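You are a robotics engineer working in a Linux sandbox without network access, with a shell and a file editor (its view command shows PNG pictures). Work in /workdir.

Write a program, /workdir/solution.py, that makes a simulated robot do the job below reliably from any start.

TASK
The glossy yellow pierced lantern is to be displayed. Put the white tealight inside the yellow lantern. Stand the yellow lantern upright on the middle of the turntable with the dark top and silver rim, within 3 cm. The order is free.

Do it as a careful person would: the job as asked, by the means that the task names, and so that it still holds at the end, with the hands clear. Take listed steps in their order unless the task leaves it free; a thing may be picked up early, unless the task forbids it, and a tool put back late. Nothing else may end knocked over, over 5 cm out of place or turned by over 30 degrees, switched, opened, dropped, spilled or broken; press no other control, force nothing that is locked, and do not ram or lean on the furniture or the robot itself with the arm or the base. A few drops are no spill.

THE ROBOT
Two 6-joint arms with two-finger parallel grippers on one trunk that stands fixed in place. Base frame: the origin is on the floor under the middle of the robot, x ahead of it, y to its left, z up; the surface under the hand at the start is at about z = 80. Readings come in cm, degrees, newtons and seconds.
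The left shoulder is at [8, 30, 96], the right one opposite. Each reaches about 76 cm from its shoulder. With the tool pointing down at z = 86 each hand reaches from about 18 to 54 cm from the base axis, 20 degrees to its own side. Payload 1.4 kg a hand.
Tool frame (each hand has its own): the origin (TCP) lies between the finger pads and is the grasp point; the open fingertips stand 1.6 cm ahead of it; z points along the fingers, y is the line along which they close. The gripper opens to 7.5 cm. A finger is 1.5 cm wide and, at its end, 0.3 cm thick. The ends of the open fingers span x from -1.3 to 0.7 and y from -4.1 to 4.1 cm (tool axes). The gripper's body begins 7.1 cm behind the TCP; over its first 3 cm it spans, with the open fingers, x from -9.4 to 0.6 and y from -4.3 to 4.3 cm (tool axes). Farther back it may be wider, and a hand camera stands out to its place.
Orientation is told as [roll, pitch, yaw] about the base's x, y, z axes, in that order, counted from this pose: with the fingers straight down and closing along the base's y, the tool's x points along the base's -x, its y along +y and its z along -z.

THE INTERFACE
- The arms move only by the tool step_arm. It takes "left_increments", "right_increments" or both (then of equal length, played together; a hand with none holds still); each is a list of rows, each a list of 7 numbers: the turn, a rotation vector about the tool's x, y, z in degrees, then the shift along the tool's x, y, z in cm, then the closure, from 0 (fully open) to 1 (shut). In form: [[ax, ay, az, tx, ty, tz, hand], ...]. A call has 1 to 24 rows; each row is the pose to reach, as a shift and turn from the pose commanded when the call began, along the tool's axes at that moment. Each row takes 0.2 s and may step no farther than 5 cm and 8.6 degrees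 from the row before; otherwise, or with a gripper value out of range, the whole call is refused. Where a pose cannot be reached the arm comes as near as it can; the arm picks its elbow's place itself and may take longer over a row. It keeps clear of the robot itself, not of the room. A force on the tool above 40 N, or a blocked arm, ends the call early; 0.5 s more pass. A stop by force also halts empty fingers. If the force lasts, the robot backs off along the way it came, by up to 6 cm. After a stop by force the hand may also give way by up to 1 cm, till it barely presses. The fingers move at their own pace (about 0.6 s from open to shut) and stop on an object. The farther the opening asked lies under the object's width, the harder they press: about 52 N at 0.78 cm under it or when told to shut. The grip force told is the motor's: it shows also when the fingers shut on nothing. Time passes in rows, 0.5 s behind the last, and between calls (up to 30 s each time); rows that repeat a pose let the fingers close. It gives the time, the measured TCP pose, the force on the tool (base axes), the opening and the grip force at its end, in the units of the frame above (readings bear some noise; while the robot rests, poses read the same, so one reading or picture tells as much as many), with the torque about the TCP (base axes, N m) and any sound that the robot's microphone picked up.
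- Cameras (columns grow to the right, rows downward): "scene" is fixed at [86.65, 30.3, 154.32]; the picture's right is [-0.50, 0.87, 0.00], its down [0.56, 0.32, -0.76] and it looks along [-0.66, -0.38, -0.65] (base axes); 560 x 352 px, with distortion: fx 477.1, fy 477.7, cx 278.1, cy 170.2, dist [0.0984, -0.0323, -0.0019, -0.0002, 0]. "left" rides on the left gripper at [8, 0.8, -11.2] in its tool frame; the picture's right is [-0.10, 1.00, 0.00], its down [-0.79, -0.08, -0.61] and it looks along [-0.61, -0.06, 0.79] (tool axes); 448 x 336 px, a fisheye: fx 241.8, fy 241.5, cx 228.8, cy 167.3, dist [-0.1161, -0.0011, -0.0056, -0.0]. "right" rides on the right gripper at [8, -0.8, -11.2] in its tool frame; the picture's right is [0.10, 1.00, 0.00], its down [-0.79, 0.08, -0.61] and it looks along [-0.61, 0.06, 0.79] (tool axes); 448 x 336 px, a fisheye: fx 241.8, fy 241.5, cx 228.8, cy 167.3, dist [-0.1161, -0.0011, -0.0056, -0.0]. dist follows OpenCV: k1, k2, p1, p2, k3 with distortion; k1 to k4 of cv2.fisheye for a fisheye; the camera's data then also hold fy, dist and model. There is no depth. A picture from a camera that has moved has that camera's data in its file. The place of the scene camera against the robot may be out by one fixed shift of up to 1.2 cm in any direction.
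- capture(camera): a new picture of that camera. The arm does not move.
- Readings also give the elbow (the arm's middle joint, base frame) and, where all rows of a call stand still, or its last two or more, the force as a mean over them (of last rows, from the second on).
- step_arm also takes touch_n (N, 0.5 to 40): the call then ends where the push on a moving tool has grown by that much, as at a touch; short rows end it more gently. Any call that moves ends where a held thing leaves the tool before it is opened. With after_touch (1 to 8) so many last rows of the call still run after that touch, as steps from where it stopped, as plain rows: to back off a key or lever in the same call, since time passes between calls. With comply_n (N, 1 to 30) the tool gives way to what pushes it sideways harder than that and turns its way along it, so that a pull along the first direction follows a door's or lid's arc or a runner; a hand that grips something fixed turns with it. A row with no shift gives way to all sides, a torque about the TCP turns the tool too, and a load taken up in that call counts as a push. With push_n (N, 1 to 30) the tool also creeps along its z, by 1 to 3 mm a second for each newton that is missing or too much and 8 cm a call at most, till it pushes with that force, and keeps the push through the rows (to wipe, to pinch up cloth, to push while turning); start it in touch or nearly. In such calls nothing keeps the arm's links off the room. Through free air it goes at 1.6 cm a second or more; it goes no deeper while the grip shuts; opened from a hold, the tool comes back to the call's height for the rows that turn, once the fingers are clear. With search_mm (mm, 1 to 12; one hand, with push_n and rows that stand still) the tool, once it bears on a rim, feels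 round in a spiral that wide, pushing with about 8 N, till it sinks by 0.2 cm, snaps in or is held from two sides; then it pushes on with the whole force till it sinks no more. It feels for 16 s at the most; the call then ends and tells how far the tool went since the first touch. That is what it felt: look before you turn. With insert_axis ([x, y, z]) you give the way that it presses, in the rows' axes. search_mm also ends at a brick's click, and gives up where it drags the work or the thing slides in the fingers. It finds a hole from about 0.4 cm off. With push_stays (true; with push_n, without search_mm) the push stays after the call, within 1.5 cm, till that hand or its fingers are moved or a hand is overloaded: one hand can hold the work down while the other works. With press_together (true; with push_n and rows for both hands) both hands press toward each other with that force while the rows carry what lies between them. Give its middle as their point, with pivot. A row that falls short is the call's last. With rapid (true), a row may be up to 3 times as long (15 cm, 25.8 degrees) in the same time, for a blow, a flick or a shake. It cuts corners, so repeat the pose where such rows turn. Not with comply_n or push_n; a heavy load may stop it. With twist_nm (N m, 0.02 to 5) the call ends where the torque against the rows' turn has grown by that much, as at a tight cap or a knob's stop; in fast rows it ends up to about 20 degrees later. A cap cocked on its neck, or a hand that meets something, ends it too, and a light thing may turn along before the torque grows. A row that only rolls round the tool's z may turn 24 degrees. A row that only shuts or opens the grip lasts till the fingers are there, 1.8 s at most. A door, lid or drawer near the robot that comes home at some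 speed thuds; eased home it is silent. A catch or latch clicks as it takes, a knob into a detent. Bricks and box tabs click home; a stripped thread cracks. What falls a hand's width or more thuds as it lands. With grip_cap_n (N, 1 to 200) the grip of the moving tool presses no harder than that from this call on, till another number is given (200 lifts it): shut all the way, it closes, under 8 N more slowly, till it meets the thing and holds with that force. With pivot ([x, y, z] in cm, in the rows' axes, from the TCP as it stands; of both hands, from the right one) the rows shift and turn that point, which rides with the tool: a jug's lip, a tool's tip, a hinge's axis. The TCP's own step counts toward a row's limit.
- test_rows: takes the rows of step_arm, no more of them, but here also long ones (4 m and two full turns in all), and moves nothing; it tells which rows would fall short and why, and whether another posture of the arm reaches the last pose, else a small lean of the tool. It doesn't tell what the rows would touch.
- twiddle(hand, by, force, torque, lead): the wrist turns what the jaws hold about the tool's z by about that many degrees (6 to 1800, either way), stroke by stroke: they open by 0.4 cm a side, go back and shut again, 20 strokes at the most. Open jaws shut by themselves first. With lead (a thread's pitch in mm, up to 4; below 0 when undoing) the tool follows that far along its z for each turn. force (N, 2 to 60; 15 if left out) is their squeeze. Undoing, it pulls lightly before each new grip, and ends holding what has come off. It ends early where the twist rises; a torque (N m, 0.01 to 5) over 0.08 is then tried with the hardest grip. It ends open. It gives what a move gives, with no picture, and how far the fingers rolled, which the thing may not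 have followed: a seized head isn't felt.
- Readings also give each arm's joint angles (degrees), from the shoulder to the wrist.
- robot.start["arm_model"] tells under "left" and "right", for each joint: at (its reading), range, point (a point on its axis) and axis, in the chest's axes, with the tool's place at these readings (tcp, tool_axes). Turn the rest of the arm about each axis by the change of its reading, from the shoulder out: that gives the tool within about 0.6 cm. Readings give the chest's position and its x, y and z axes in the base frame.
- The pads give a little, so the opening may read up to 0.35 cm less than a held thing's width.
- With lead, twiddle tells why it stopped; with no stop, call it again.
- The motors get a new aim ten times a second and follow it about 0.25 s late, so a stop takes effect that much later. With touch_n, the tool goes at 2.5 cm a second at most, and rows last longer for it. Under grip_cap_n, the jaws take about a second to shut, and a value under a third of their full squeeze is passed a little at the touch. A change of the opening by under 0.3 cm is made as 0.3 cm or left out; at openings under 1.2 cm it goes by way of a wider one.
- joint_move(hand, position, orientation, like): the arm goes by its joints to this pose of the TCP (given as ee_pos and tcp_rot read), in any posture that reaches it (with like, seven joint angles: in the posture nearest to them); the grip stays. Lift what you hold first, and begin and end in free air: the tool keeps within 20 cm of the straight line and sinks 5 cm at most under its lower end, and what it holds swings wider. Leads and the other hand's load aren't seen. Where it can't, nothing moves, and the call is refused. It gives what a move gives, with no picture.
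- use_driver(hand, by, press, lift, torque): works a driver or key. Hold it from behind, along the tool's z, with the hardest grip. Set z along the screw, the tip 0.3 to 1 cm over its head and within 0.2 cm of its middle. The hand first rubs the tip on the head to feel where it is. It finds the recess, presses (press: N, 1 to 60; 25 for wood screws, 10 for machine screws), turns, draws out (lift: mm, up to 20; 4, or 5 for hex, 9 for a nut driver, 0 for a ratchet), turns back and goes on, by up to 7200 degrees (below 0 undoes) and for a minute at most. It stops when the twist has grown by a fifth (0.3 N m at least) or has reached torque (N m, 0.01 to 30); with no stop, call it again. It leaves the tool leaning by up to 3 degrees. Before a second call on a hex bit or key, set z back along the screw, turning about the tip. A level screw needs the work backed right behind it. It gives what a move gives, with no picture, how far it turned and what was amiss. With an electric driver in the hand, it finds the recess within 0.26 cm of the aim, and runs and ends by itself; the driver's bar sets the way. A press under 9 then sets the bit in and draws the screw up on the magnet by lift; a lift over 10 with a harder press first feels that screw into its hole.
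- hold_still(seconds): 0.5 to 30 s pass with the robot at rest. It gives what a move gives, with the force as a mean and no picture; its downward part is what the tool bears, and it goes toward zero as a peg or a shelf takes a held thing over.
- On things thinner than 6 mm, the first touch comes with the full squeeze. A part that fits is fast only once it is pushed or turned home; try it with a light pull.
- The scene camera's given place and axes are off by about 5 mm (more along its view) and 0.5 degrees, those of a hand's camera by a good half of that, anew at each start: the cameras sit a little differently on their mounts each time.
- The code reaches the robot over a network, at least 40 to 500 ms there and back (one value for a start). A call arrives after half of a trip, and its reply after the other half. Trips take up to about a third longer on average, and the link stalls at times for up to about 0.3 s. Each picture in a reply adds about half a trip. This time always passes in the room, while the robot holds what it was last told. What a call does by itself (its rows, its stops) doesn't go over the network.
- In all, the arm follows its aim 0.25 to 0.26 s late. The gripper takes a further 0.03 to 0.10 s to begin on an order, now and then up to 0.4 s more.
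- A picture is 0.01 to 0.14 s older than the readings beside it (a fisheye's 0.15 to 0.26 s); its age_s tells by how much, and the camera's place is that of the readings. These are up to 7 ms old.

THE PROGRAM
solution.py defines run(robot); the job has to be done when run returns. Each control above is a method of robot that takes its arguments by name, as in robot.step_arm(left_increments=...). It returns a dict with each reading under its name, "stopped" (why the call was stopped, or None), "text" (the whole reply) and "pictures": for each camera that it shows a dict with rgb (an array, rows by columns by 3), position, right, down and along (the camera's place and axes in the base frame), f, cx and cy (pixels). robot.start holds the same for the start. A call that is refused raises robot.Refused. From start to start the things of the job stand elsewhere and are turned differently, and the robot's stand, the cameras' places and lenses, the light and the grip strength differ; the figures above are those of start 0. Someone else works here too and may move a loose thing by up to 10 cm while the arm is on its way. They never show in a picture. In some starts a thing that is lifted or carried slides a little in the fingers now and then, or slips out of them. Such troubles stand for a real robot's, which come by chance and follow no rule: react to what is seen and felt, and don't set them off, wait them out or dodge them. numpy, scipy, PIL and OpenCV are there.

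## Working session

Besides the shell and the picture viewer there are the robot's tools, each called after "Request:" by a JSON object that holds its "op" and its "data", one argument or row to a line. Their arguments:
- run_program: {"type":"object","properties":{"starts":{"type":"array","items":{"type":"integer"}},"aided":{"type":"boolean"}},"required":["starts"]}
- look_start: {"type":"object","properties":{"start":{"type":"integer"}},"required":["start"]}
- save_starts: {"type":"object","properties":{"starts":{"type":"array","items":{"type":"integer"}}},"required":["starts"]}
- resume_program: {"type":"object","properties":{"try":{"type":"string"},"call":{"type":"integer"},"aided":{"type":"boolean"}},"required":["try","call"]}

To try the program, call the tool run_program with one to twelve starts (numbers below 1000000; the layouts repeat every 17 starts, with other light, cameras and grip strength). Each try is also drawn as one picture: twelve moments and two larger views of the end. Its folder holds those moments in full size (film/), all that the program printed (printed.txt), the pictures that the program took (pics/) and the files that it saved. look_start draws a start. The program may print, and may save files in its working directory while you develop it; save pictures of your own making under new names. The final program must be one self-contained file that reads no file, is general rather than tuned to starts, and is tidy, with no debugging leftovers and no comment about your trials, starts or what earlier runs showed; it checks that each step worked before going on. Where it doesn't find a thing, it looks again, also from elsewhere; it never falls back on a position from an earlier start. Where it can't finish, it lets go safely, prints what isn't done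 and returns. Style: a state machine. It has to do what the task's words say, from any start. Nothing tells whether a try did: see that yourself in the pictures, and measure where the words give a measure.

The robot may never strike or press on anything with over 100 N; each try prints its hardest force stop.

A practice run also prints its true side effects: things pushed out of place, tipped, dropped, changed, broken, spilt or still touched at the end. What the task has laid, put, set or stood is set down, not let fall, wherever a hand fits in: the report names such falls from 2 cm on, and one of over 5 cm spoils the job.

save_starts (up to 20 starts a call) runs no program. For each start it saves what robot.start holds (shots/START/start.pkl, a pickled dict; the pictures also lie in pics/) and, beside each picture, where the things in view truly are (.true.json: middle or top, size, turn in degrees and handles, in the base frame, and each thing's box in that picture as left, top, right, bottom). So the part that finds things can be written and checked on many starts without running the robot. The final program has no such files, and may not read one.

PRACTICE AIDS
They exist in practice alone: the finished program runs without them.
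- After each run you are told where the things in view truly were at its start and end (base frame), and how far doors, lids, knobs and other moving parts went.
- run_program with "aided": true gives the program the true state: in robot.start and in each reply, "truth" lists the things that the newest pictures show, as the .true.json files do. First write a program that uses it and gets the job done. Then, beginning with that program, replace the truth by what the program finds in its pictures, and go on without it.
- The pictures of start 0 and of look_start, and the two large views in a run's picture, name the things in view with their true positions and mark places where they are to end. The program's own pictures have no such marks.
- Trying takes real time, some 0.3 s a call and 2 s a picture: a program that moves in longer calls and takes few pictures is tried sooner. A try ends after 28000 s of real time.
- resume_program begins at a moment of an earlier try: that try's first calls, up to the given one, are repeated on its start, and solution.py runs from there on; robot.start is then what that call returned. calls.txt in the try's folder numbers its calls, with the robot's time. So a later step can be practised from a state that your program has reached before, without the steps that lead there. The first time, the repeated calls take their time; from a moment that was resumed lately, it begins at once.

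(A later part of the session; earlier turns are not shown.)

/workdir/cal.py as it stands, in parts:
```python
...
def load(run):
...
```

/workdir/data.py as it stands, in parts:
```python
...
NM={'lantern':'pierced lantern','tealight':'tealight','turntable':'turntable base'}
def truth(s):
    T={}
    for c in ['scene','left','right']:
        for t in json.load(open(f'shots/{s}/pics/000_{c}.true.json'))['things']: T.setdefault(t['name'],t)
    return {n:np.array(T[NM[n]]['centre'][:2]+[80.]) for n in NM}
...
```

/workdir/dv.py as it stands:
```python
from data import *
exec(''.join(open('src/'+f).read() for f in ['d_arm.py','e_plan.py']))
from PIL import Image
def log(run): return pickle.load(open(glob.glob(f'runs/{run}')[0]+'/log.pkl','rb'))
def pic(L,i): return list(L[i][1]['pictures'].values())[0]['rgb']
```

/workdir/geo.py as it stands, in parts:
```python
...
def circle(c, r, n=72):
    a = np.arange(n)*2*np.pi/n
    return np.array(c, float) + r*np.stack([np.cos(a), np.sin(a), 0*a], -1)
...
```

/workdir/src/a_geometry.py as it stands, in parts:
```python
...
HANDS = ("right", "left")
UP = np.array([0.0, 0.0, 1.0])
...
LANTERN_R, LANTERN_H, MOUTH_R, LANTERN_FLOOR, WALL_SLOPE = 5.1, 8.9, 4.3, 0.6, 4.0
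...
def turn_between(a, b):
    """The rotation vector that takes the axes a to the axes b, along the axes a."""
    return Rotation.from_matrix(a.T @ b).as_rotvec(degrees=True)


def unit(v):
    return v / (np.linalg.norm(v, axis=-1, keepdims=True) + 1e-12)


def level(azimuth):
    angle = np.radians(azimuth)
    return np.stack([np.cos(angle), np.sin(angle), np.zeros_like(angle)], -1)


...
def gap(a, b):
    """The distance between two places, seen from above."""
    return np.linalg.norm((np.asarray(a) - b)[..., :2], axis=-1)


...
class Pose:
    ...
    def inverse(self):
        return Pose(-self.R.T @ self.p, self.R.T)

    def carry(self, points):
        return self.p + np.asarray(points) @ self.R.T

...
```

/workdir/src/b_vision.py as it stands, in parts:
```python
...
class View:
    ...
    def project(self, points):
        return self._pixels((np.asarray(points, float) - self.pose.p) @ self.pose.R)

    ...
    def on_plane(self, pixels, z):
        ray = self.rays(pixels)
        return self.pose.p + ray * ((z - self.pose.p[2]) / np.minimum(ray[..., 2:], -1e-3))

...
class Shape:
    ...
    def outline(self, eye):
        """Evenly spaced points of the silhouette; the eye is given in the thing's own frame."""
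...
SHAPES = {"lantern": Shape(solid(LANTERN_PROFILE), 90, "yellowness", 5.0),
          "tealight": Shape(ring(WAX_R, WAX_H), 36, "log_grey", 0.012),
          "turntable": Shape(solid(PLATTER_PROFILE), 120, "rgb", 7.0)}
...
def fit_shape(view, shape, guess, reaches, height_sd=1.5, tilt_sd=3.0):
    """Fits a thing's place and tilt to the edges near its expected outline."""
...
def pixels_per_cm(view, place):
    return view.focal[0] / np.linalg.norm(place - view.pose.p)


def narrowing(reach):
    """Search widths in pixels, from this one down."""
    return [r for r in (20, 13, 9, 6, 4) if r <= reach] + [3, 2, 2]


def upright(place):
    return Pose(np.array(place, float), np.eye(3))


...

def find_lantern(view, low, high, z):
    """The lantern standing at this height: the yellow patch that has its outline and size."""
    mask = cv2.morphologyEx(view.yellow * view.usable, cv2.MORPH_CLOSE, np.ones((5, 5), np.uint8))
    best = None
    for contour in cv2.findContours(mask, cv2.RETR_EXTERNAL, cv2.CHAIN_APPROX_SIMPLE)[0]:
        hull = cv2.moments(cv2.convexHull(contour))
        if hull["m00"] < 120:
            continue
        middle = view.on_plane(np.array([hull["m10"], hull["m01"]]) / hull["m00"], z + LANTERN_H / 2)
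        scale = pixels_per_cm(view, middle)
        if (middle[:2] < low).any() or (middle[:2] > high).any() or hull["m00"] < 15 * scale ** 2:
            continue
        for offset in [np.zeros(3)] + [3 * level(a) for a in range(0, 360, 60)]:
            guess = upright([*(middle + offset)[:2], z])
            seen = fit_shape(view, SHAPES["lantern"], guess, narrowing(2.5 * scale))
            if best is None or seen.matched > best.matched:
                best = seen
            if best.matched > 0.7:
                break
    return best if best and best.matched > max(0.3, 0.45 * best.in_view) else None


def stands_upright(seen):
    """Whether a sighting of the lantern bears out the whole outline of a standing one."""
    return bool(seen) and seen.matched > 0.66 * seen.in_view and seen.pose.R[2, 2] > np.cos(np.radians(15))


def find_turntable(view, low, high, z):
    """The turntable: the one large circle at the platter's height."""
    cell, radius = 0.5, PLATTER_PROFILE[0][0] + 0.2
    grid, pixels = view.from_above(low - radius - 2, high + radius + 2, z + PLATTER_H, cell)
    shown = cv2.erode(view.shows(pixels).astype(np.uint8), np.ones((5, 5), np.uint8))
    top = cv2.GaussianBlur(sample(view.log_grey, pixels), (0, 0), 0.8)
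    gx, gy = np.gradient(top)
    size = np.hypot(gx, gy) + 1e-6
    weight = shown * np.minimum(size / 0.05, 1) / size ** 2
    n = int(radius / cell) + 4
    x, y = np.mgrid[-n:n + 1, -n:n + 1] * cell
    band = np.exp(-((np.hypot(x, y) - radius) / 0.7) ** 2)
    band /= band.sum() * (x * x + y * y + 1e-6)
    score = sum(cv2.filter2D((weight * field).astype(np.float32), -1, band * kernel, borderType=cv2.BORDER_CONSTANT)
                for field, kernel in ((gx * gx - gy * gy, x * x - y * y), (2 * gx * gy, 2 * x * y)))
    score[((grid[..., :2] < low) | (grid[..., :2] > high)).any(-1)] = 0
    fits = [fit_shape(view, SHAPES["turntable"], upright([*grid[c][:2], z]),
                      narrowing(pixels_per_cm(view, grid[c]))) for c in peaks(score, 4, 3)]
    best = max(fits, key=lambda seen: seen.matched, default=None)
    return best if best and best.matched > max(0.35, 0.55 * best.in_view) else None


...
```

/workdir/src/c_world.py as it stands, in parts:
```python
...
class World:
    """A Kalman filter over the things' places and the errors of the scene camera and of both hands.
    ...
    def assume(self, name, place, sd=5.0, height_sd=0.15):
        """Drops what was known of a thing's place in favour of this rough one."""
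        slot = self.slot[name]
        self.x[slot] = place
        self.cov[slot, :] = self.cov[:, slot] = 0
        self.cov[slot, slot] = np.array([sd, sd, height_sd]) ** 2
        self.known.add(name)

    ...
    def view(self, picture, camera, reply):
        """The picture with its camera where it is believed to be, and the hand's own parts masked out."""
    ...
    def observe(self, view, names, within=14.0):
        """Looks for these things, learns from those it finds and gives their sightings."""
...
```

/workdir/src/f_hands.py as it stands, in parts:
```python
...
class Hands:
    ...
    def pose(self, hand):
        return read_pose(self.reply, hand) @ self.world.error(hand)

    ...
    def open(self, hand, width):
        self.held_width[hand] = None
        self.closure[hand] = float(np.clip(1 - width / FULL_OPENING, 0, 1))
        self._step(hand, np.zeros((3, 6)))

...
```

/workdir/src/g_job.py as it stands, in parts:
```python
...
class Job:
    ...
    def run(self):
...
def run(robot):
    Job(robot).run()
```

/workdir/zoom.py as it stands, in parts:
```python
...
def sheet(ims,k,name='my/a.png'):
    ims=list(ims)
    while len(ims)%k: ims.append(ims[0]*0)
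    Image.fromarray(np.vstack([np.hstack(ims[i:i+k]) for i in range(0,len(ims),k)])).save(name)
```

View /workdir/my/a.png

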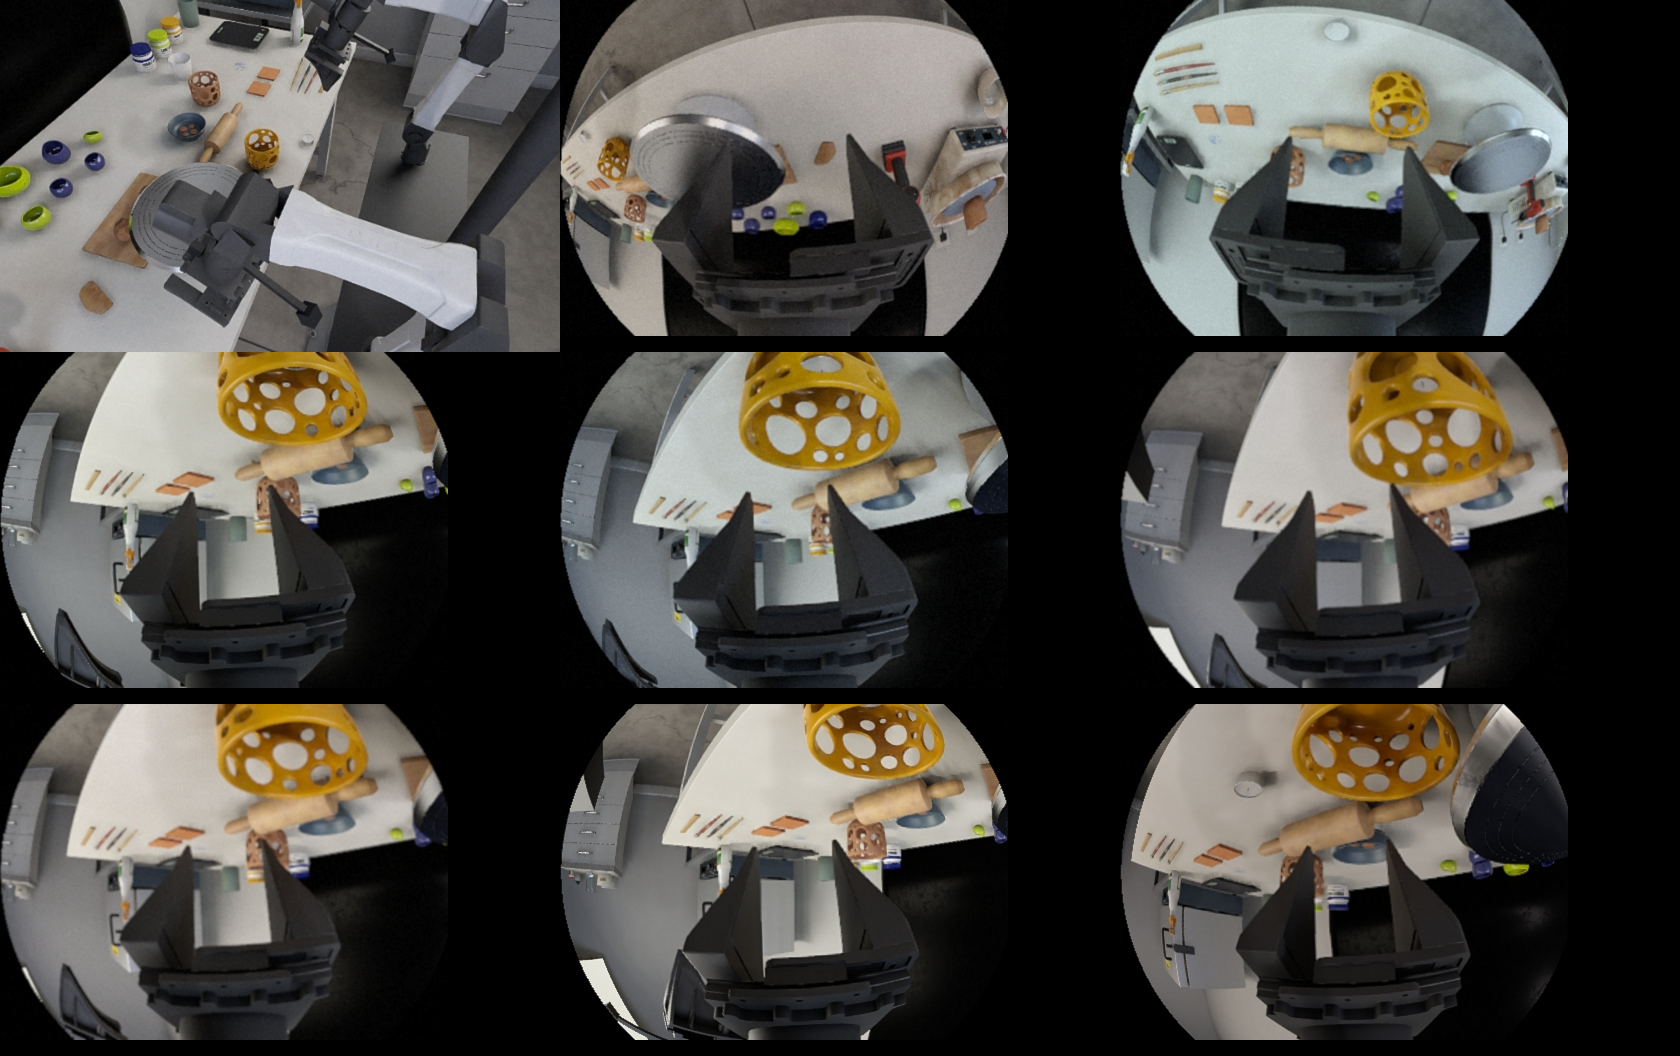

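```bash
cd /workdir && cat > replay.py <<'E'
"""replays the vision of a logged run with the current sources"""
from dv import *
def views(run):
    L=log(run); w=World(L[0][1]); s=int(run.split('start')[1]); T=truth(s%17)
    for i,(tag,r,rep) in enumerate(L):
        if tag.startswith('cap'):
            cam=tag.split()[1]; yield i,cam,w,w.view(r['pictures'][cam],cam,rep),r,T
def true_of(r,name):
    for t in r.get('truth',[]):
        if t['name']==NM[name]: return np.array(t['centre'])
def draw(view,seen,shape,k=2):
    im=cv2.resize(np.clip(view.rgb,0,255).astype(np.uint8),None,fx=k,fy=k,interpolation=cv2.INTER_CUBIC)
    if seen:
        pts=shape.outline(seen.pose.inverse().carry(view.pose.p))
        for p in view.project(seen.pose.carry(pts)): cv2.circle(im,tuple(((p+.5)*k).astype(int)),1,(0,0,255),-1)
        for p in seen.edges: cv2.circle(im,tuple(((p+.5)*k).astype(int)),1,(255,0,0),-1)
    return im
E
cat > t4.py <<'E'
from replay import *
ims=[]
for s,i in ((4,37),(5,65),(6,47),(7,36),(10,65),(12,9)):
    L=log(f'009_start{s}'); w=World(L[0][1]); tag,r,rep=L[i]; v=w.view(r['pictures']['left'],'left',rep)
    c=true_of(r,'lantern'); seen=find_lantern(v,c[:2]-14,c[:2]+14,80.)
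    print(s,c,seen and (seen.pose.p,turn_between(np.eye(3),seen.pose.R),seen.matched,seen.in_view), v.pose.p)
    ims.append(draw(v,seen,SHAPES['lantern'],3)[:450,500:1250])
sheet(ims,2)
E
python3 t4.py
python3 - <<'E'
import pickle,numpy as np
for s in range(0,37):
    st=pickle.load(open(f'/workdir/shots/{s}/start.pkl','rb')); p=st['pictures']['scene']
    print(s,np.round(p['position']),np.round(p['along'],2),round(p['f']),st['left_ee_pos'],st['right_ee_pos'])
E
```

```text
4 [45.2 -9.3 84.5] (array([ 48.69, -11.66,  78.76]), array([-6.5 ,  1.69,  0.  ]), np.float64(0.4111111111111111), np.float64(0.7222222222222222)) [34.06 -3.45 97.55]
5 [45.4 -7.5 84.5] None [34.96 -1.61 97.38]
6 [43.4 -8.1 84.5] (array([44.74, -8.59, 80.2 ]), array([-0.33,  0.08,  0.  ]), np.float64(0.4666666666666667), np.float64(0.7777777777777778)) [34.   -1.41 95.22]
7 [44.9 -7.  84.5] (array([46.41, -7.62, 79.36]), array([-2.91,  2.52,  0.  ]), np.float64(0.4111111111111111), np.float64(0.6777777777777778)) [33.94 -1.12 96.89]
10 [ 40.4 -12.2  84.5] (array([ 43.38, -11.24,  77.98]), array([-1.87,  2.11,  0.  ]), np.float64(0.37777777777777777), np.float64(0.6333333333333333)) [29.85 -5.38 98.02]
12 [51.5  1.9 84.5] (array([53.31,  0.08, 79.9 ]), array([ 2.41, -4.98,  0.  ]), np.float64(0.36666666666666664), np.float64(0.6777777777777778)) [41.45  4.17 98.63]
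0 [ 87.  30. 154.] [-0.66 -0.38 -0.65] 477 [30.79, 29.97, 88.56] [39.71, -30.08, 88.49]
1 [107. -25. 142.] [-0.77  0.33 -0.54] 436 [30.65, 30.17, 88.5] [39.72, -29.92, 88.44]
2 [ 17.  50. 162.] [ 0.22 -0.62 -0.75] 361 [39.81, 29.81, 88.49] [39.39, -30.3, 88.44]
3 [ 76.  38. 165.] [-0.46 -0.46 -0.76] 477 [30.67, 29.79, 88.52] [39.81, -30.3, 88.45]
4 [ 86. -35. 156.] [-0.54  0.44 -0.72] 368 [30.68, 29.94, 88.52] [39.84, -29.95, 88.46]
5 [ 99.  16. 156.] [-0.69 -0.21 -0.69] 434 [30.78, 29.76, 88.41] [39.37, -29.96, 88.43]
6 [ 67.  59. 146.] [-0.36 -0.72 -0.59] 450 [30.65, 29.99, 88.47] [39.55, -29.97, 88.41]
7 [  4.  41. 159.] [ 0.44 -0.56 -0.7 ] 477 [30.54, 30.25, 88.46] [39.37, -29.95, 88.44]
8 [ 81.  32. 163.] [-0.49 -0.34 -0.8 ] 444 [30.35, 30.05, 88.7] [39.86, -30.36, 88.42]
9 [-10. -34. 165.] [ 0.61  0.31 -0.73] 432 [39.79, 30.04, 88.48] [39.87, -30.2, 88.45]
10 [ 86. -51. 197.] [-0.38  0.39 -0.84] 477 [39.36, 29.95, 89.19] [39.75, -30.04, 88.43]
11 [102.  14. 143.] [-0.82 -0.11 -0.56] 444 [30.52, 30.22, 88.89] [39.93, -30.29, 88.47]
12 [ 85. -57. 144.] [-0.48  0.68 -0.55] 405 [30.71, 30.09, 88.57] [39.84, -29.9, 88.5]
13 [103. -58. 191.] [-0.52  0.4  -0.76] 477 [39.76, 30.32, 88.63] [39.37, -30.25, 88.46]
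14 [104.  30. 147.] [-0.74 -0.33 -0.58] 477 [30.26, 30.28, 88.59] [39.84, -30.05, 88.45]
15 [-13. -50. 156.] [ 0.6   0.51 -0.62] 434 [37.86, 40.81, 88.47] [39.86, -29.93, 88.37]
16 [ 78.  24. 174.] [-0.49 -0.33 -0.81] 477 [30.69, 29.83, 88.5] [25.62, -59.72, 88.44]
17 [ 85.  36. 152.] [-0.65 -0.44 -0.62] 477 [30.81, 29.98, 88.56] [39.69, -30.09, 88.48]
18 [100.  33. 146.] [-0.7  -0.41 -0.58] 477 [30.68, 29.85, 88.49] [39.7, -29.95, 88.42]
19 [ 23.  46. 167.] [ 0.15 -0.57 -0.81] 355 [39.81, 29.92, 88.55] [39.4, -30.31, 88.44]
20 [ 18. -70. 169.] [ 0.19  0.58 -0.79] 281 [30.72, 30.13, 88.54] [28.58, -57.83, 88.83]
21 [ 75. -37. 162.] [-0.41  0.46 -0.79] 366 [30.62, 30.01, 88.5] [39.85, -29.97, 88.46]
22 [ 59.  47. 164.] [-0.2  -0.55 -0.81] 477 [30.68, 30.22, 88.15] [39.39, -30.05, 88.42]
23 [ 87. -43. 147.] [-0.57  0.53 -0.62] 385 [30.62, 30.19, 88.47] [39.54, -29.96, 88.42]
24 [ 55.  90. 168.] [-0.12 -0.79 -0.6 ] 477 [30.54, 30.04, 88.44] [39.37, -29.94, 88.43]
25 [  9.  50. 153.] [ 0.39 -0.58 -0.71] 375 [30.36, 30.05, 88.69] [39.85, -30.35, 88.42]
26 [ 67. -68. 151.] [-0.39  0.65 -0.65] 356 [39.77, 29.99, 88.45] [39.89, -30.08, 88.39]
27 [ 95.  24. 159.] [-0.64 -0.34 -0.69] 477 [39.36, 30.06, 89.16] [39.76, -30.03, 88.39]
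28 [ 84.  -6. 163.] [-0.6   0.13 -0.79] 431 [30.28, 29.97, 88.9] [39.95, -29.97, 88.46]
29 [ 85. -46. 155.] [-0.48  0.56 -0.68] 403 [30.65, 29.81, 88.46] [39.83, -29.74, 88.41]
30 [ 85.  33. 172.] [-0.49 -0.41 -0.77] 477 [39.75, 29.99, 88.58] [25.24, -59.6, 88.62]
31 [ 94.  30. 158.] [-0.61 -0.36 -0.71] 477 [39.78, 30.25, 89.14] [39.8, -30.24, 88.47]
32 [ 73. -68. 199.] [-0.31  0.48 -0.82] 470 [37.89, 40.88, 88.5] [39.86, -30.11, 88.39]
33 [ 93. -12. 175.] [-0.61  0.   -0.79] 477 [30.72, 30.26, 88.51] [25.63, -59.75, 88.42]
34 [ 66.  59. 196.] [-0.29 -0.52 -0.81] 477 [30.83, 30.19, 88.53] [39.69, -30.05, 88.44]
35 [ 63.  48. 162.] [-0.24 -0.57 -0.78] 472 [30.71, 30.24, 88.51] [39.73, -30.1, 88.47]
36 [ 21.  48. 164.] [ 0.18 -0.59 -0.78] 357 [39.82, 29.81, 88.5] [39.41, -30.31, 88.45]
```

View /workdir/my/a.png

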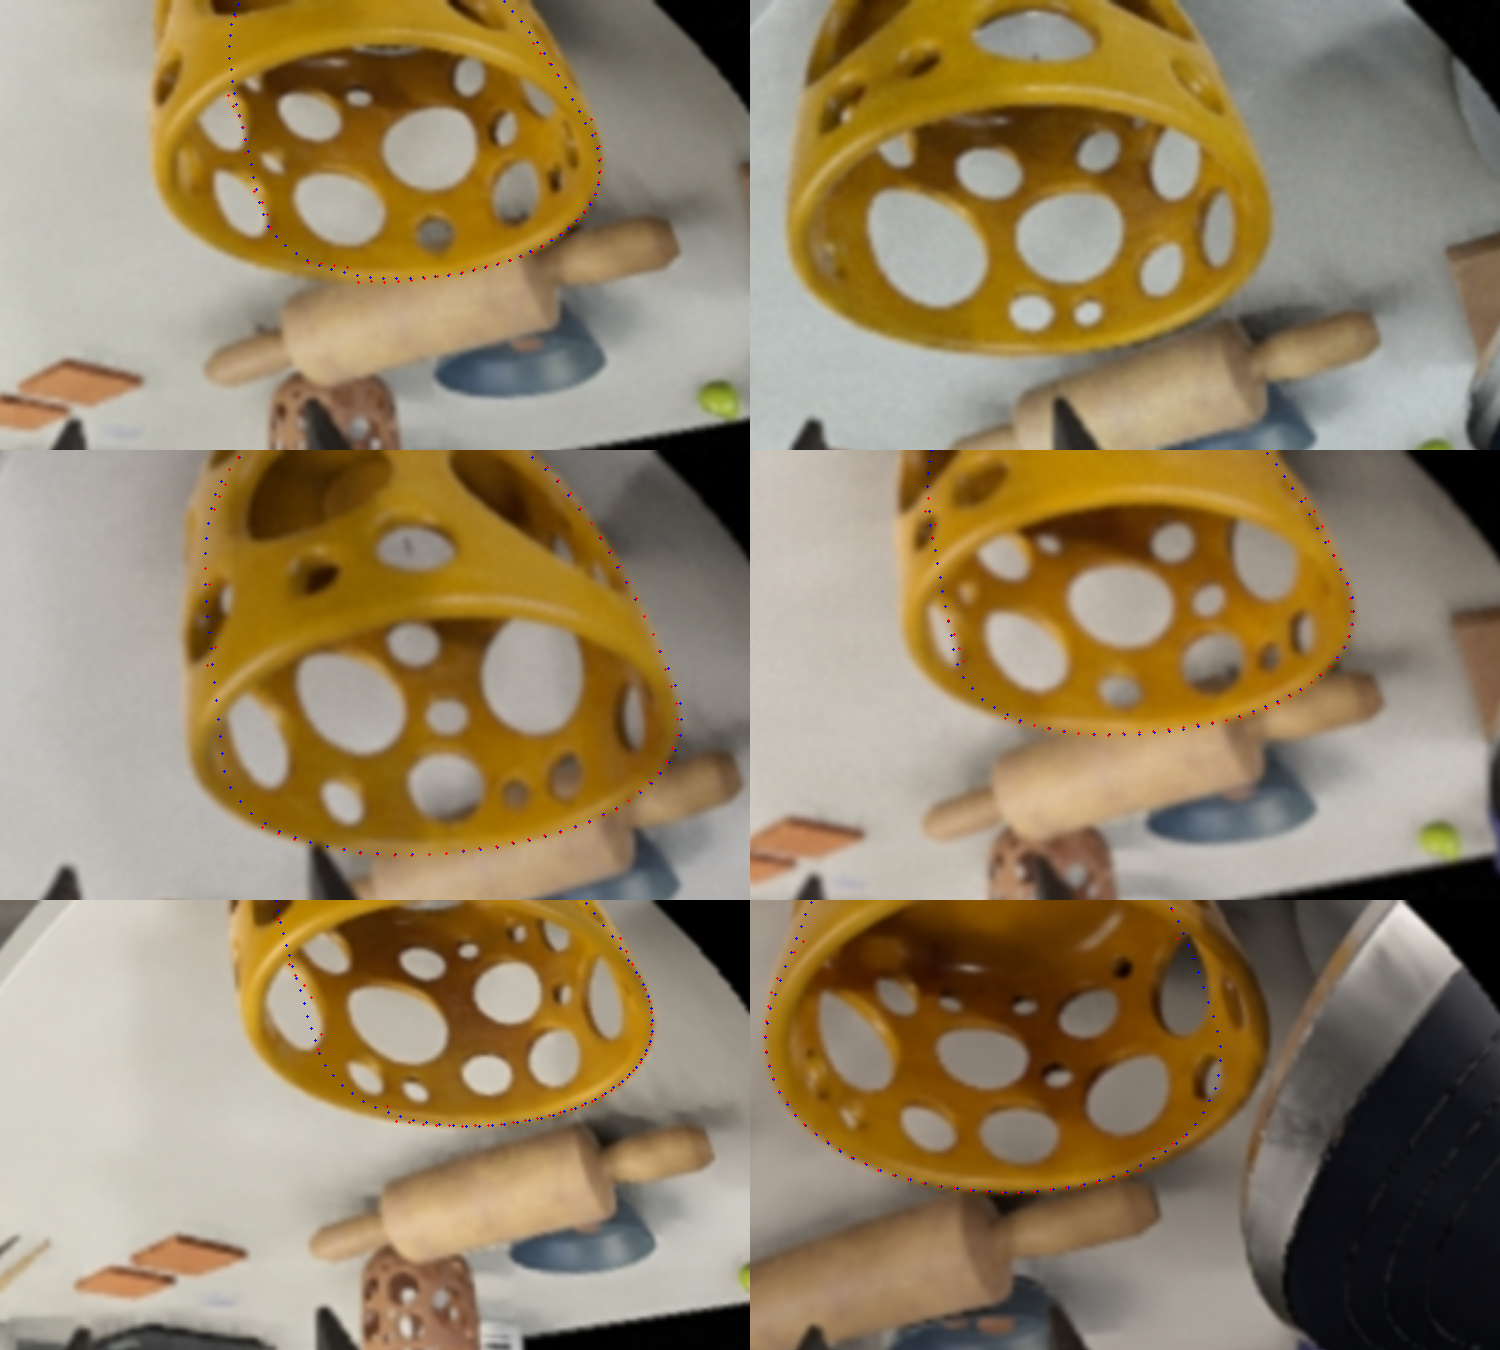

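```bash
cd /workdir && cp -r src old/src_009 && python3 - <<'E'
import re
p='src/b_vision.py'; s=open(p).read()
a=s.index('def find_lantern'); b=s.index('def stands_upright')
s=s[:a]+'''def yellow_patches(view):
    """The convex outlines of the yellow patches, the largest first."""
    mask = cv2.morphologyEx(view.yellow * view.usable, cv2.MORPH_CLOSE, np.ones((5, 5), np.uint8))
    hulls = [cv2.convexHull(c) for c in cv2.findContours(mask, cv2.RETR_EXTERNAL, cv2.CHAIN_APPROX_SIMPLE)[0]]
    return sorted((hull for hull in hulls if cv2.contourArea(hull) > 120), key=cv2.contourArea, reverse=True)


def fit_patch(view, hull, guess, **freedom):
    """Roughly fits the lantern to a patch's filled outline, where the edges of its holes cannot mislead."""
    plain = copy.copy(view)
    filled = cv2.fillConvexPoly(np.zeros_like(view.grey), hull, 60.0)
    plain.yellowness = cv2.GaussianBlur(filled, (0, 0), 1.0)
    plain.usable = cv2.erode(view.usable, np.ones((7, 7), np.uint8))
    scale = pixels_per_cm(view, guess.p)
    return fit_shape(plain, SHAPES["lantern"], guess, [max(3, round(k * scale)) for k in (5, 4, 3, 2, 1)], **freedom).pose


def find_lantern(view, low, high, z):
    """The lantern standing at this height: the yellow patch that has its outline and size."""
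    best = None
    for hull in yellow_patches(view):
        moments = cv2.moments(hull)
        middle = view.on_plane(np.array([moments["m10"], moments["m01"]]) / moments["m00"], z + LANTERN_H / 2)
        scale = pixels_per_cm(view, middle)
        if (middle[:2] < low - 8).any() or (middle[:2] > high + 8).any() or moments["m00"] < 15 * scale ** 2:
            continue
        rough = fit_patch(view, hull, upright([*middle[:2], z]), height_sd=0.1, tilt_sd=0.1).p
        for offset, reach in [(0 * UP, 1.0)] + [(2 * level(a), 2.5) for a in range(0, 360, 60)]:
            seen = fit_shape(view, SHAPES["lantern"], upright([*(rough + offset)[:2], z]), narrowing(reach * scale))
            if (low < seen.pose.p[:2]).all() and (seen.pose.p[:2] < high).all():
                best = seen if best is None or seen.matched > best.matched else best
            if seen.matched > 0.85 * seen.in_view:
                break
    return best if best and best.matched > max(0.3, 0.45 * best.in_view) else None


'''+s[b:]
s=s.replace('''    score[((grid[..., :2] < low) | (grid[..., :2] > high)).any(-1)] = 0
    fits = [''','''    score[((grid[..., :2] < low) | (grid[..., :2] > high)).any(-1)] = 0
    score[unit(view.pose.p - grid)[..., 2] < 0.33] = 0
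    fits = [''')
open(p,'w').write(s)
E
cat > t_replay.py <<'E'
"""all captures of logged runs, each with fresh errors learnt so far; compare with the truth"""
from replay import *
from multiprocessing import Pool
def one(run):
    out=[]; L=log(run); st=L[0][1]; w=World(st); T=truth(int(run.split('start')[1])%17)
    w.observe(w.view(st['pictures']['scene'],'scene',st),['turntable','lantern'])
    for i,(tag,r,rep) in enumerate(L):
        if not tag.startswith('cap'): continue
        cam=tag.split()[1]; v=w.view(r['pictures'][cam],cam,rep); c=true_of(r,'lantern')
        held=any(rep[h+'_gripper_width']<2.0 for h in HANDS)
        names=['turntable']+([] if held else ['lantern'])
        if c is not None and not held and gap(c,w['lantern'])>3: w.assume('lantern',[*c[:2],c[2]-4.5],sd=2)
        if c is not None and not held and abs(c[2]-4.5-w['lantern'][2])>3: w.assume('lantern',[*c[:2],c[2]-4.5],sd=2)
        f=w.observe(v,names)
        for n in names:
            t=T['turntable'] if n=='turntable' else c
            s=f.get(n)
            out.append((run,i,cam,n,None if not s or t is None else (gap(s.pose.p,t),gap(w[n],t),s.matched,s.in_view,np.degrees(np.arccos(s.pose.R[2,2]))),t is not None))
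    return out
if __name__=='__main__':
    runs=[d[5:] for a in sys.argv[1:] for d in sorted(glob.glob(f'runs/{a}_*'))]
    R=sum(Pool(4).map(one,runs),[]); pickle.dump(R,open('my/rep.pkl','wb'))
    for n in ('lantern','turntable'):
        for cam in ('scene','right','left'):
            X=[r for r in R if r[3]==n and r[2]==cam and r[5]]; A=np.array([r[4] for r in X if r[4]])
            print(n,cam,len(X),'found',len(A),'err max',A[:,0].max().round(1),A[:,1].max().round(1),'ratio pct',np.percentile(A[:,2]/A[:,3],[0,2,10,50]),'tilt',A[:,4].max().round(1))
    for r in R:
        if r[3]=='lantern' and r[5] and (not r[4] or r[4][2]/r[4][3]<.75 or r[4][1]>1.8) or r[3]=='turntable' and r[4] and r[4][0]>5: print(r[:4],r[4] and np.array(r[4]))
E
nproc; time python3 t_replay.py 008 009 | head -70
```

```text
2
lantern scene 90 found 81 err max 2.1 2.2 ratio pct [0.59 0.73 0.91 0.97] tilt 1.9
lantern right 155 found 146 err max 3.5 1.8 ratio pct [0.78 0.83 0.86 0.99] tilt 3.8
lantern left 162 found 160 err max 4.2 2.2 ratio pct [0.56 0.68 0.8  0.98] tilt 4.8
turntable scene 90 found 75 err max 2.4 2.7 ratio pct [0.56 0.6  0.81 0.88] tilt 4.5
turntable right 167 found 75 err max 6.6 5.8 ratio pct [0.56 0.58 0.71 0.93] tilt 3.8
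turntable left 199 found 62 err max 5.1 4.6 ratio pct [0.55 0.56 0.59 0.82] tilt 3.6
('008_start1', 114, 'left', 'lantern') None
('008_start8', 5, 'scene', 'lantern') [0.92 0.98 0.59 1.   0.52]
('008_start8', 7, 'left', 'lantern') [1.62 0.45 0.59 1.   2.62]
('008_start8', 54, 'right', 'lantern') None
('009_start10', 5, 'left', 'lantern') [2.47 0.62 0.69 1.   2.18]
('009_start10', 36, 'right', 'lantern') None
('009_start10', 39, 'right', 'lantern') None
('009_start12', 5, 'left', 'lantern') [1.65 1.7  0.71 1.   1.73]
('009_start12', 13, 'left', 'lantern') [1.62 1.72 0.71 1.   0.97]
('009_start12', 15, 'left', 'lantern') [2.32 2.15 0.66 0.74 2.31]
('009_start12', 19, 'left', 'lantern') [1.5  1.44 0.7  1.   1.18]
('009_start12', 25, 'left', 'lantern') [1.26 0.43 0.72 1.   1.07]
('009_start12', 31, 'left', 'lantern') [1.03 0.64 0.71 1.   0.85]
('009_start15', 3, 'scene', 'lantern') None
('009_start15', 4, 'right', 'turntable') [5.4  0.16 0.78 1.   2.85]
('009_start15', 5, 'left', 'lantern') [1.1  0.11 0.68 1.   1.86]
('009_start15', 7, 'right', 'lantern') None
('009_start15', 9, 'right', 'lantern') None
('009_start15', 11, 'scene', 'lantern') None
('009_start15', 13, 'left', 'lantern') [0.23 0.26 0.67 1.   1.81]
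('009_start15', 15, 'right', 'lantern') None
('009_start15', 17, 'right', 'lantern') None
('009_start15', 37, 'right', 'turntable') [6.56 5.79 0.46 0.57 1.08]
('009_start15', 39, 'scene', 'lantern') None
('009_start15', 41, 'left', 'lantern') [0.95 0.98 0.68 1.   1.64]
('009_start15', 73, 'scene', 'lantern') None
('009_start2', 43, 'right', 'lantern') None
('009_start2', 51, 'scene', 'lantern') None
('009_start4', 3, 'scene', 'lantern') [2.14 2.17 0.99 1.   0.89]
('009_start5', 3, 'scene', 'lantern') [1.59 2.17 0.73 1.   1.7 ]
('009_start5', 30, 'scene', 'lantern') [0.67 0.39 0.73 1.   1.7 ]
('009_start5', 32, 'left', 'turntable') [5.05 4.56 0.43 0.72 1.93]
('009_start5', 65, 'left', 'lantern') None
('009_start5', 72, 'left', 'lantern') [2.42 1.99 0.42 0.76 4.77]
('009_start5', 80, 'left', 'lantern') [2.53 2.22 0.72 0.72 2.04]
('009_start5', 87, 'left', 'lantern') [2.36 2.05 0.72 0.72 2.44]
('009_start5', 94, 'left', 'lantern') [2.33 2.   0.74 0.74 2.76]
('009_start5', 101, 'left', 'lantern') [2.25 1.94 0.72 0.72 2.58]
('009_start6', 3, 'scene', 'lantern') None
('009_start6', 4, 'right', 'lantern') [1.19 1.82 0.99 1.   0.8 ]
('009_start6', 11, 'scene', 'lantern') None
('009_start6', 17, 'right', 'lantern') None
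('009_start6', 39, 'scene', 'lantern') None
('009_start6', 52, 'scene', 'lantern') None
real	0m20.404s
user	0m38.983s
sys	0m1.068s
```

```bash
cd /workdir && cat > t4.py <<'E'
from replay import *
ims=[]
for run,i in (('008_start1',114),('008_start8',54),('009_start10',36),('009_start15',3),('009_start15',7),('009_start15',37),('009_start5',32),('009_start5',65),('009_start6',3),('009_start6',17),('009_start8',0),('009_start2',51),('008_start8',5)):
    if run=='009_start8': continue
    L=log(run); im=pic(L,i); W=np.zeros((352,560,3),np.uint8); W[:im.shape[0],:im.shape[1]]=im; ims.append(W)
sheet(ims,3)
E
python3 t4.py; grep -E "saw|capture" runs/009_start5/dev.txt | cut -c1-220 | head -50
```

```text
3 capture scene log 3 tea[53.9, -20.6, 80.8]/0 lan[45.1, -3.3, 84.5]/0
     saw turntable [55.27 16.5  80.01] 0.71/0.81; lantern [43.53 -2.36 80.01] 0.71/1.00; err [-0.03  0.29 -0.31 -0.03  0.46  0.41]
4 capture right log 4 tea[53.9, -20.6, 80.8]/0 lan[45.1, -3.3, 84.5]/0
     saw turntable [55.78 15.85 79.93] 0.75/1.00; lantern [44.27 -3.03 80.05] 1.00/1.00; tealight [ 53.68 -19.97  79.99] 0.86/1.00; err [ 0.62 -3.46 -1.91 -0.11  0.2  -0.93]
5 capture left log 5 tea[53.9, -20.6, 80.8]/0 lan[45.1, -3.3, 84.5]/0
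     saw turntable [56.69 15.59 79.97] 0.44/0.78; lantern [45.06 -3.23 80.05] 1.00/1.00; err [ 0.66  5.4  -3.41  1.21  0.21  0.39]
7 capture right log 7 tea[53.9, -20.6, 80.8]/0 lan[45.1, -3.3, 84.5]/0
     saw tealight [ 54.29 -20.35  80.04] 0.89/1.00; err [ 0.74 -3.58 -1.09 -0.37  0.31 -0.55]
9 capture right log 9 tea[53.9, -20.6, 80.8]/0 lan[45.1, -3.3, 84.5]/0
     saw tealight [ 54.25 -20.37  80.06] 0.78/1.00; err [ 0.76 -3.57 -1.06 -0.38  0.39 -0.48]
17 capture right log 17 tea[45.3, -3.0, 94.5]/1 lan[45.1, -3.3, 84.5]/0
     saw lantern [45.21 -3.22 80.04] 0.86/0.94; err [ 0.6  -3.45 -0.99 -0.39  0.54 -0.31]
19 capture right log 19 tea[45.5, -2.9, 91.3]/1 lan[45.1, -3.3, 84.5]/0
     saw lantern [45.21 -3.23 80.04] 0.79/0.92; err [ 0.55 -3.31 -0.99 -0.42  0.52 -0.31]
28 capture right log 28 tea[45.4, -3.2, 81.4]/0 lan[45.1, -3.3, 84.5]/0
     saw lantern [45.24 -3.22 80.04] 0.99/1.00; err [ 0.51 -3.04 -1.02 -0.41  0.56 -0.24]
30 capture scene log 30 tea[45.4, -3.2, 81.4]/0 lan[45.1, -3.3, 84.5]/0
     saw turntable [56.86 15.62 79.96] 0.71/0.81; lantern [45.23 -3.15 80.03] 0.72/1.00; err [-0.19  0.32 -0.33 -1.36  1.16 -0.29]
31 capture right log 31 tea[45.4, -3.2, 81.4]/0 lan[45.1, -3.3, 84.5]/0
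     saw turntable [57.15 15.72 79.93] 0.94/1.00; lantern [45.5  -2.97 80.05] 1.00/1.00; err [ 0.7  -3.53 -0.8  -0.78  0.35 -0.18]
32 capture left log 32 tea[45.4, -3.2, 81.4]/0 lan[45.1, -3.3, 84.5]/0
     saw turntable [57.09 15.75 79.95] 0.67/0.79; lantern [45.47 -2.93 80.04] 0.99/1.00; err [ 0.37  5.69 -3.73  0.82  0.29  0.45]
35 capture right log 35 tea[45.4, -3.2, 81.4]/0 lan[45.1, -3.3, 84.5]/0
     saw lantern [45.44 -3.02 80.05] 0.97/0.97; err [ 0.27 -3.49 -0.45 -0.54  0.8  -0.25]
37 capture right log 37 tea[45.4, -3.2, 81.4]/0 lan[45.1, -3.3, 84.5]/0
     saw lantern [45.45 -3.03 80.05] 0.90/0.92; err [ 0.1  -3.4  -0.38 -0.56  0.88 -0.31]
42 capture right log 42 tea[46.1, -2.6, 81.6]/3 lan[45.4, -3.1, 84.7]/3
     saw err [ 0.1  -3.4  -0.38 -0.56  0.88 -0.31]
46 capture right log 46 tea[45.2, -3.3, 82.8]/3 lan[44.6, -3.7, 85.9]/3
     saw err [ 0.1  -3.4  -0.38 -0.56  0.88 -0.31]
48 capture right log 48 tea[46.4, -6.8, 83.4]/2 lan[45.8, -7.3, 86.4]/2
     saw err [ 0.1  -3.4  -0.38 -0.56  0.88 -0.31]
59 capture scene log 59 tea[45.9, -7.0, 81.4]/0 lan[45.4, -7.5, 84.5]/0
     saw turntable [57.06 15.7  79.95] 0.71/0.81; lantern [45.81 -7.09 80.06] 0.99/1.00; err [-0.13  0.66 -0.36 -1.78  1.43 -0.3 ]
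60 capture right log 60 tea[45.9, -7.0, 81.4]/0 lan[45.4, -7.5, 84.5]/0
     saw turntable [57.16 15.68 79.95] 0.92/1.00; lantern [45.79 -7.06 80.04] 1.00/1.00; err [ 0.96 -3.7  -0.95 -0.6   0.42 -0.32]
61 capture left log 61 tea[45.9, -7.0, 81.4]/0 lan[45.4, -7.5, 84.5]/0
     saw turntable [57.14 15.67 79.96] 0.61/0.78; lantern [45.79 -7.06 80.03] 0.99/1.00; err [ 0.42  5.69 -3.55  0.69  0.36  0.54]
65 capture left log 65 tea[45.9, -7.0, 81.4]/0 lan[45.4, -7.5, 84.5]/0
     saw lantern [45.76 -9.6  80.12] 0.43/0.77; err [ 0.42  5.8  -3.47  1.03  0.4   0.78]
67 capture scene log 67 tea[45.9, -7.0, 81.4]/0 lan[45.4, -7.5, 84.5]/0
     saw turntable [56.95 15.72 79.94] 0.72/0.81; lantern [45.79 -6.98 80.14] 0.97/1.00; err [-0.05  0.84 -0.47 -1.99  1.51 -0.17]
68 capture right log 68 tea[45.9, -7.0, 81.4]/0 lan[45.4, -7.5, 84.5]/0
     saw turntable [56.95 15.73 79.96] 0.94/1.00; lantern [45.65 -6.99 80.05] 1.00/1.00; err [ 0.91 -3.78 -1.2  -0.55  0.4  -0.4 ]
69 capture left log 69 tea[45.9, -7.0, 81.4]/0 lan[45.4, -7.5, 84.5]/0
     saw turntable [56.95 15.73 79.97] 0.64/0.84; lantern [45.68 -6.97 80.04] 0.97/1.00; err [ 0.7   5.56 -3.46  1.03  0.46  0.77]
72 capture left log 72 tea[45.9, -7.0, 81.4]/0 lan[45.4, -7.5, 84.5]/0
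     saw lantern [45.74 -9.66 80.05] 0.42/0.76; err [ 0.5   5.78 -3.36  1.08  0.45  0.79]
75 capture scene log 75 tea[45.9, -7.0, 81.4]/0 lan[45.4, -7.5, 84.5]/0
     saw turntable [56.92 15.75 79.97] 0.72/0.81; lantern [45.7  -6.95 80.07] 0.99/1.00; err [ 0.02  0.97 -0.59 -2.16  1.61 -0.14]
```

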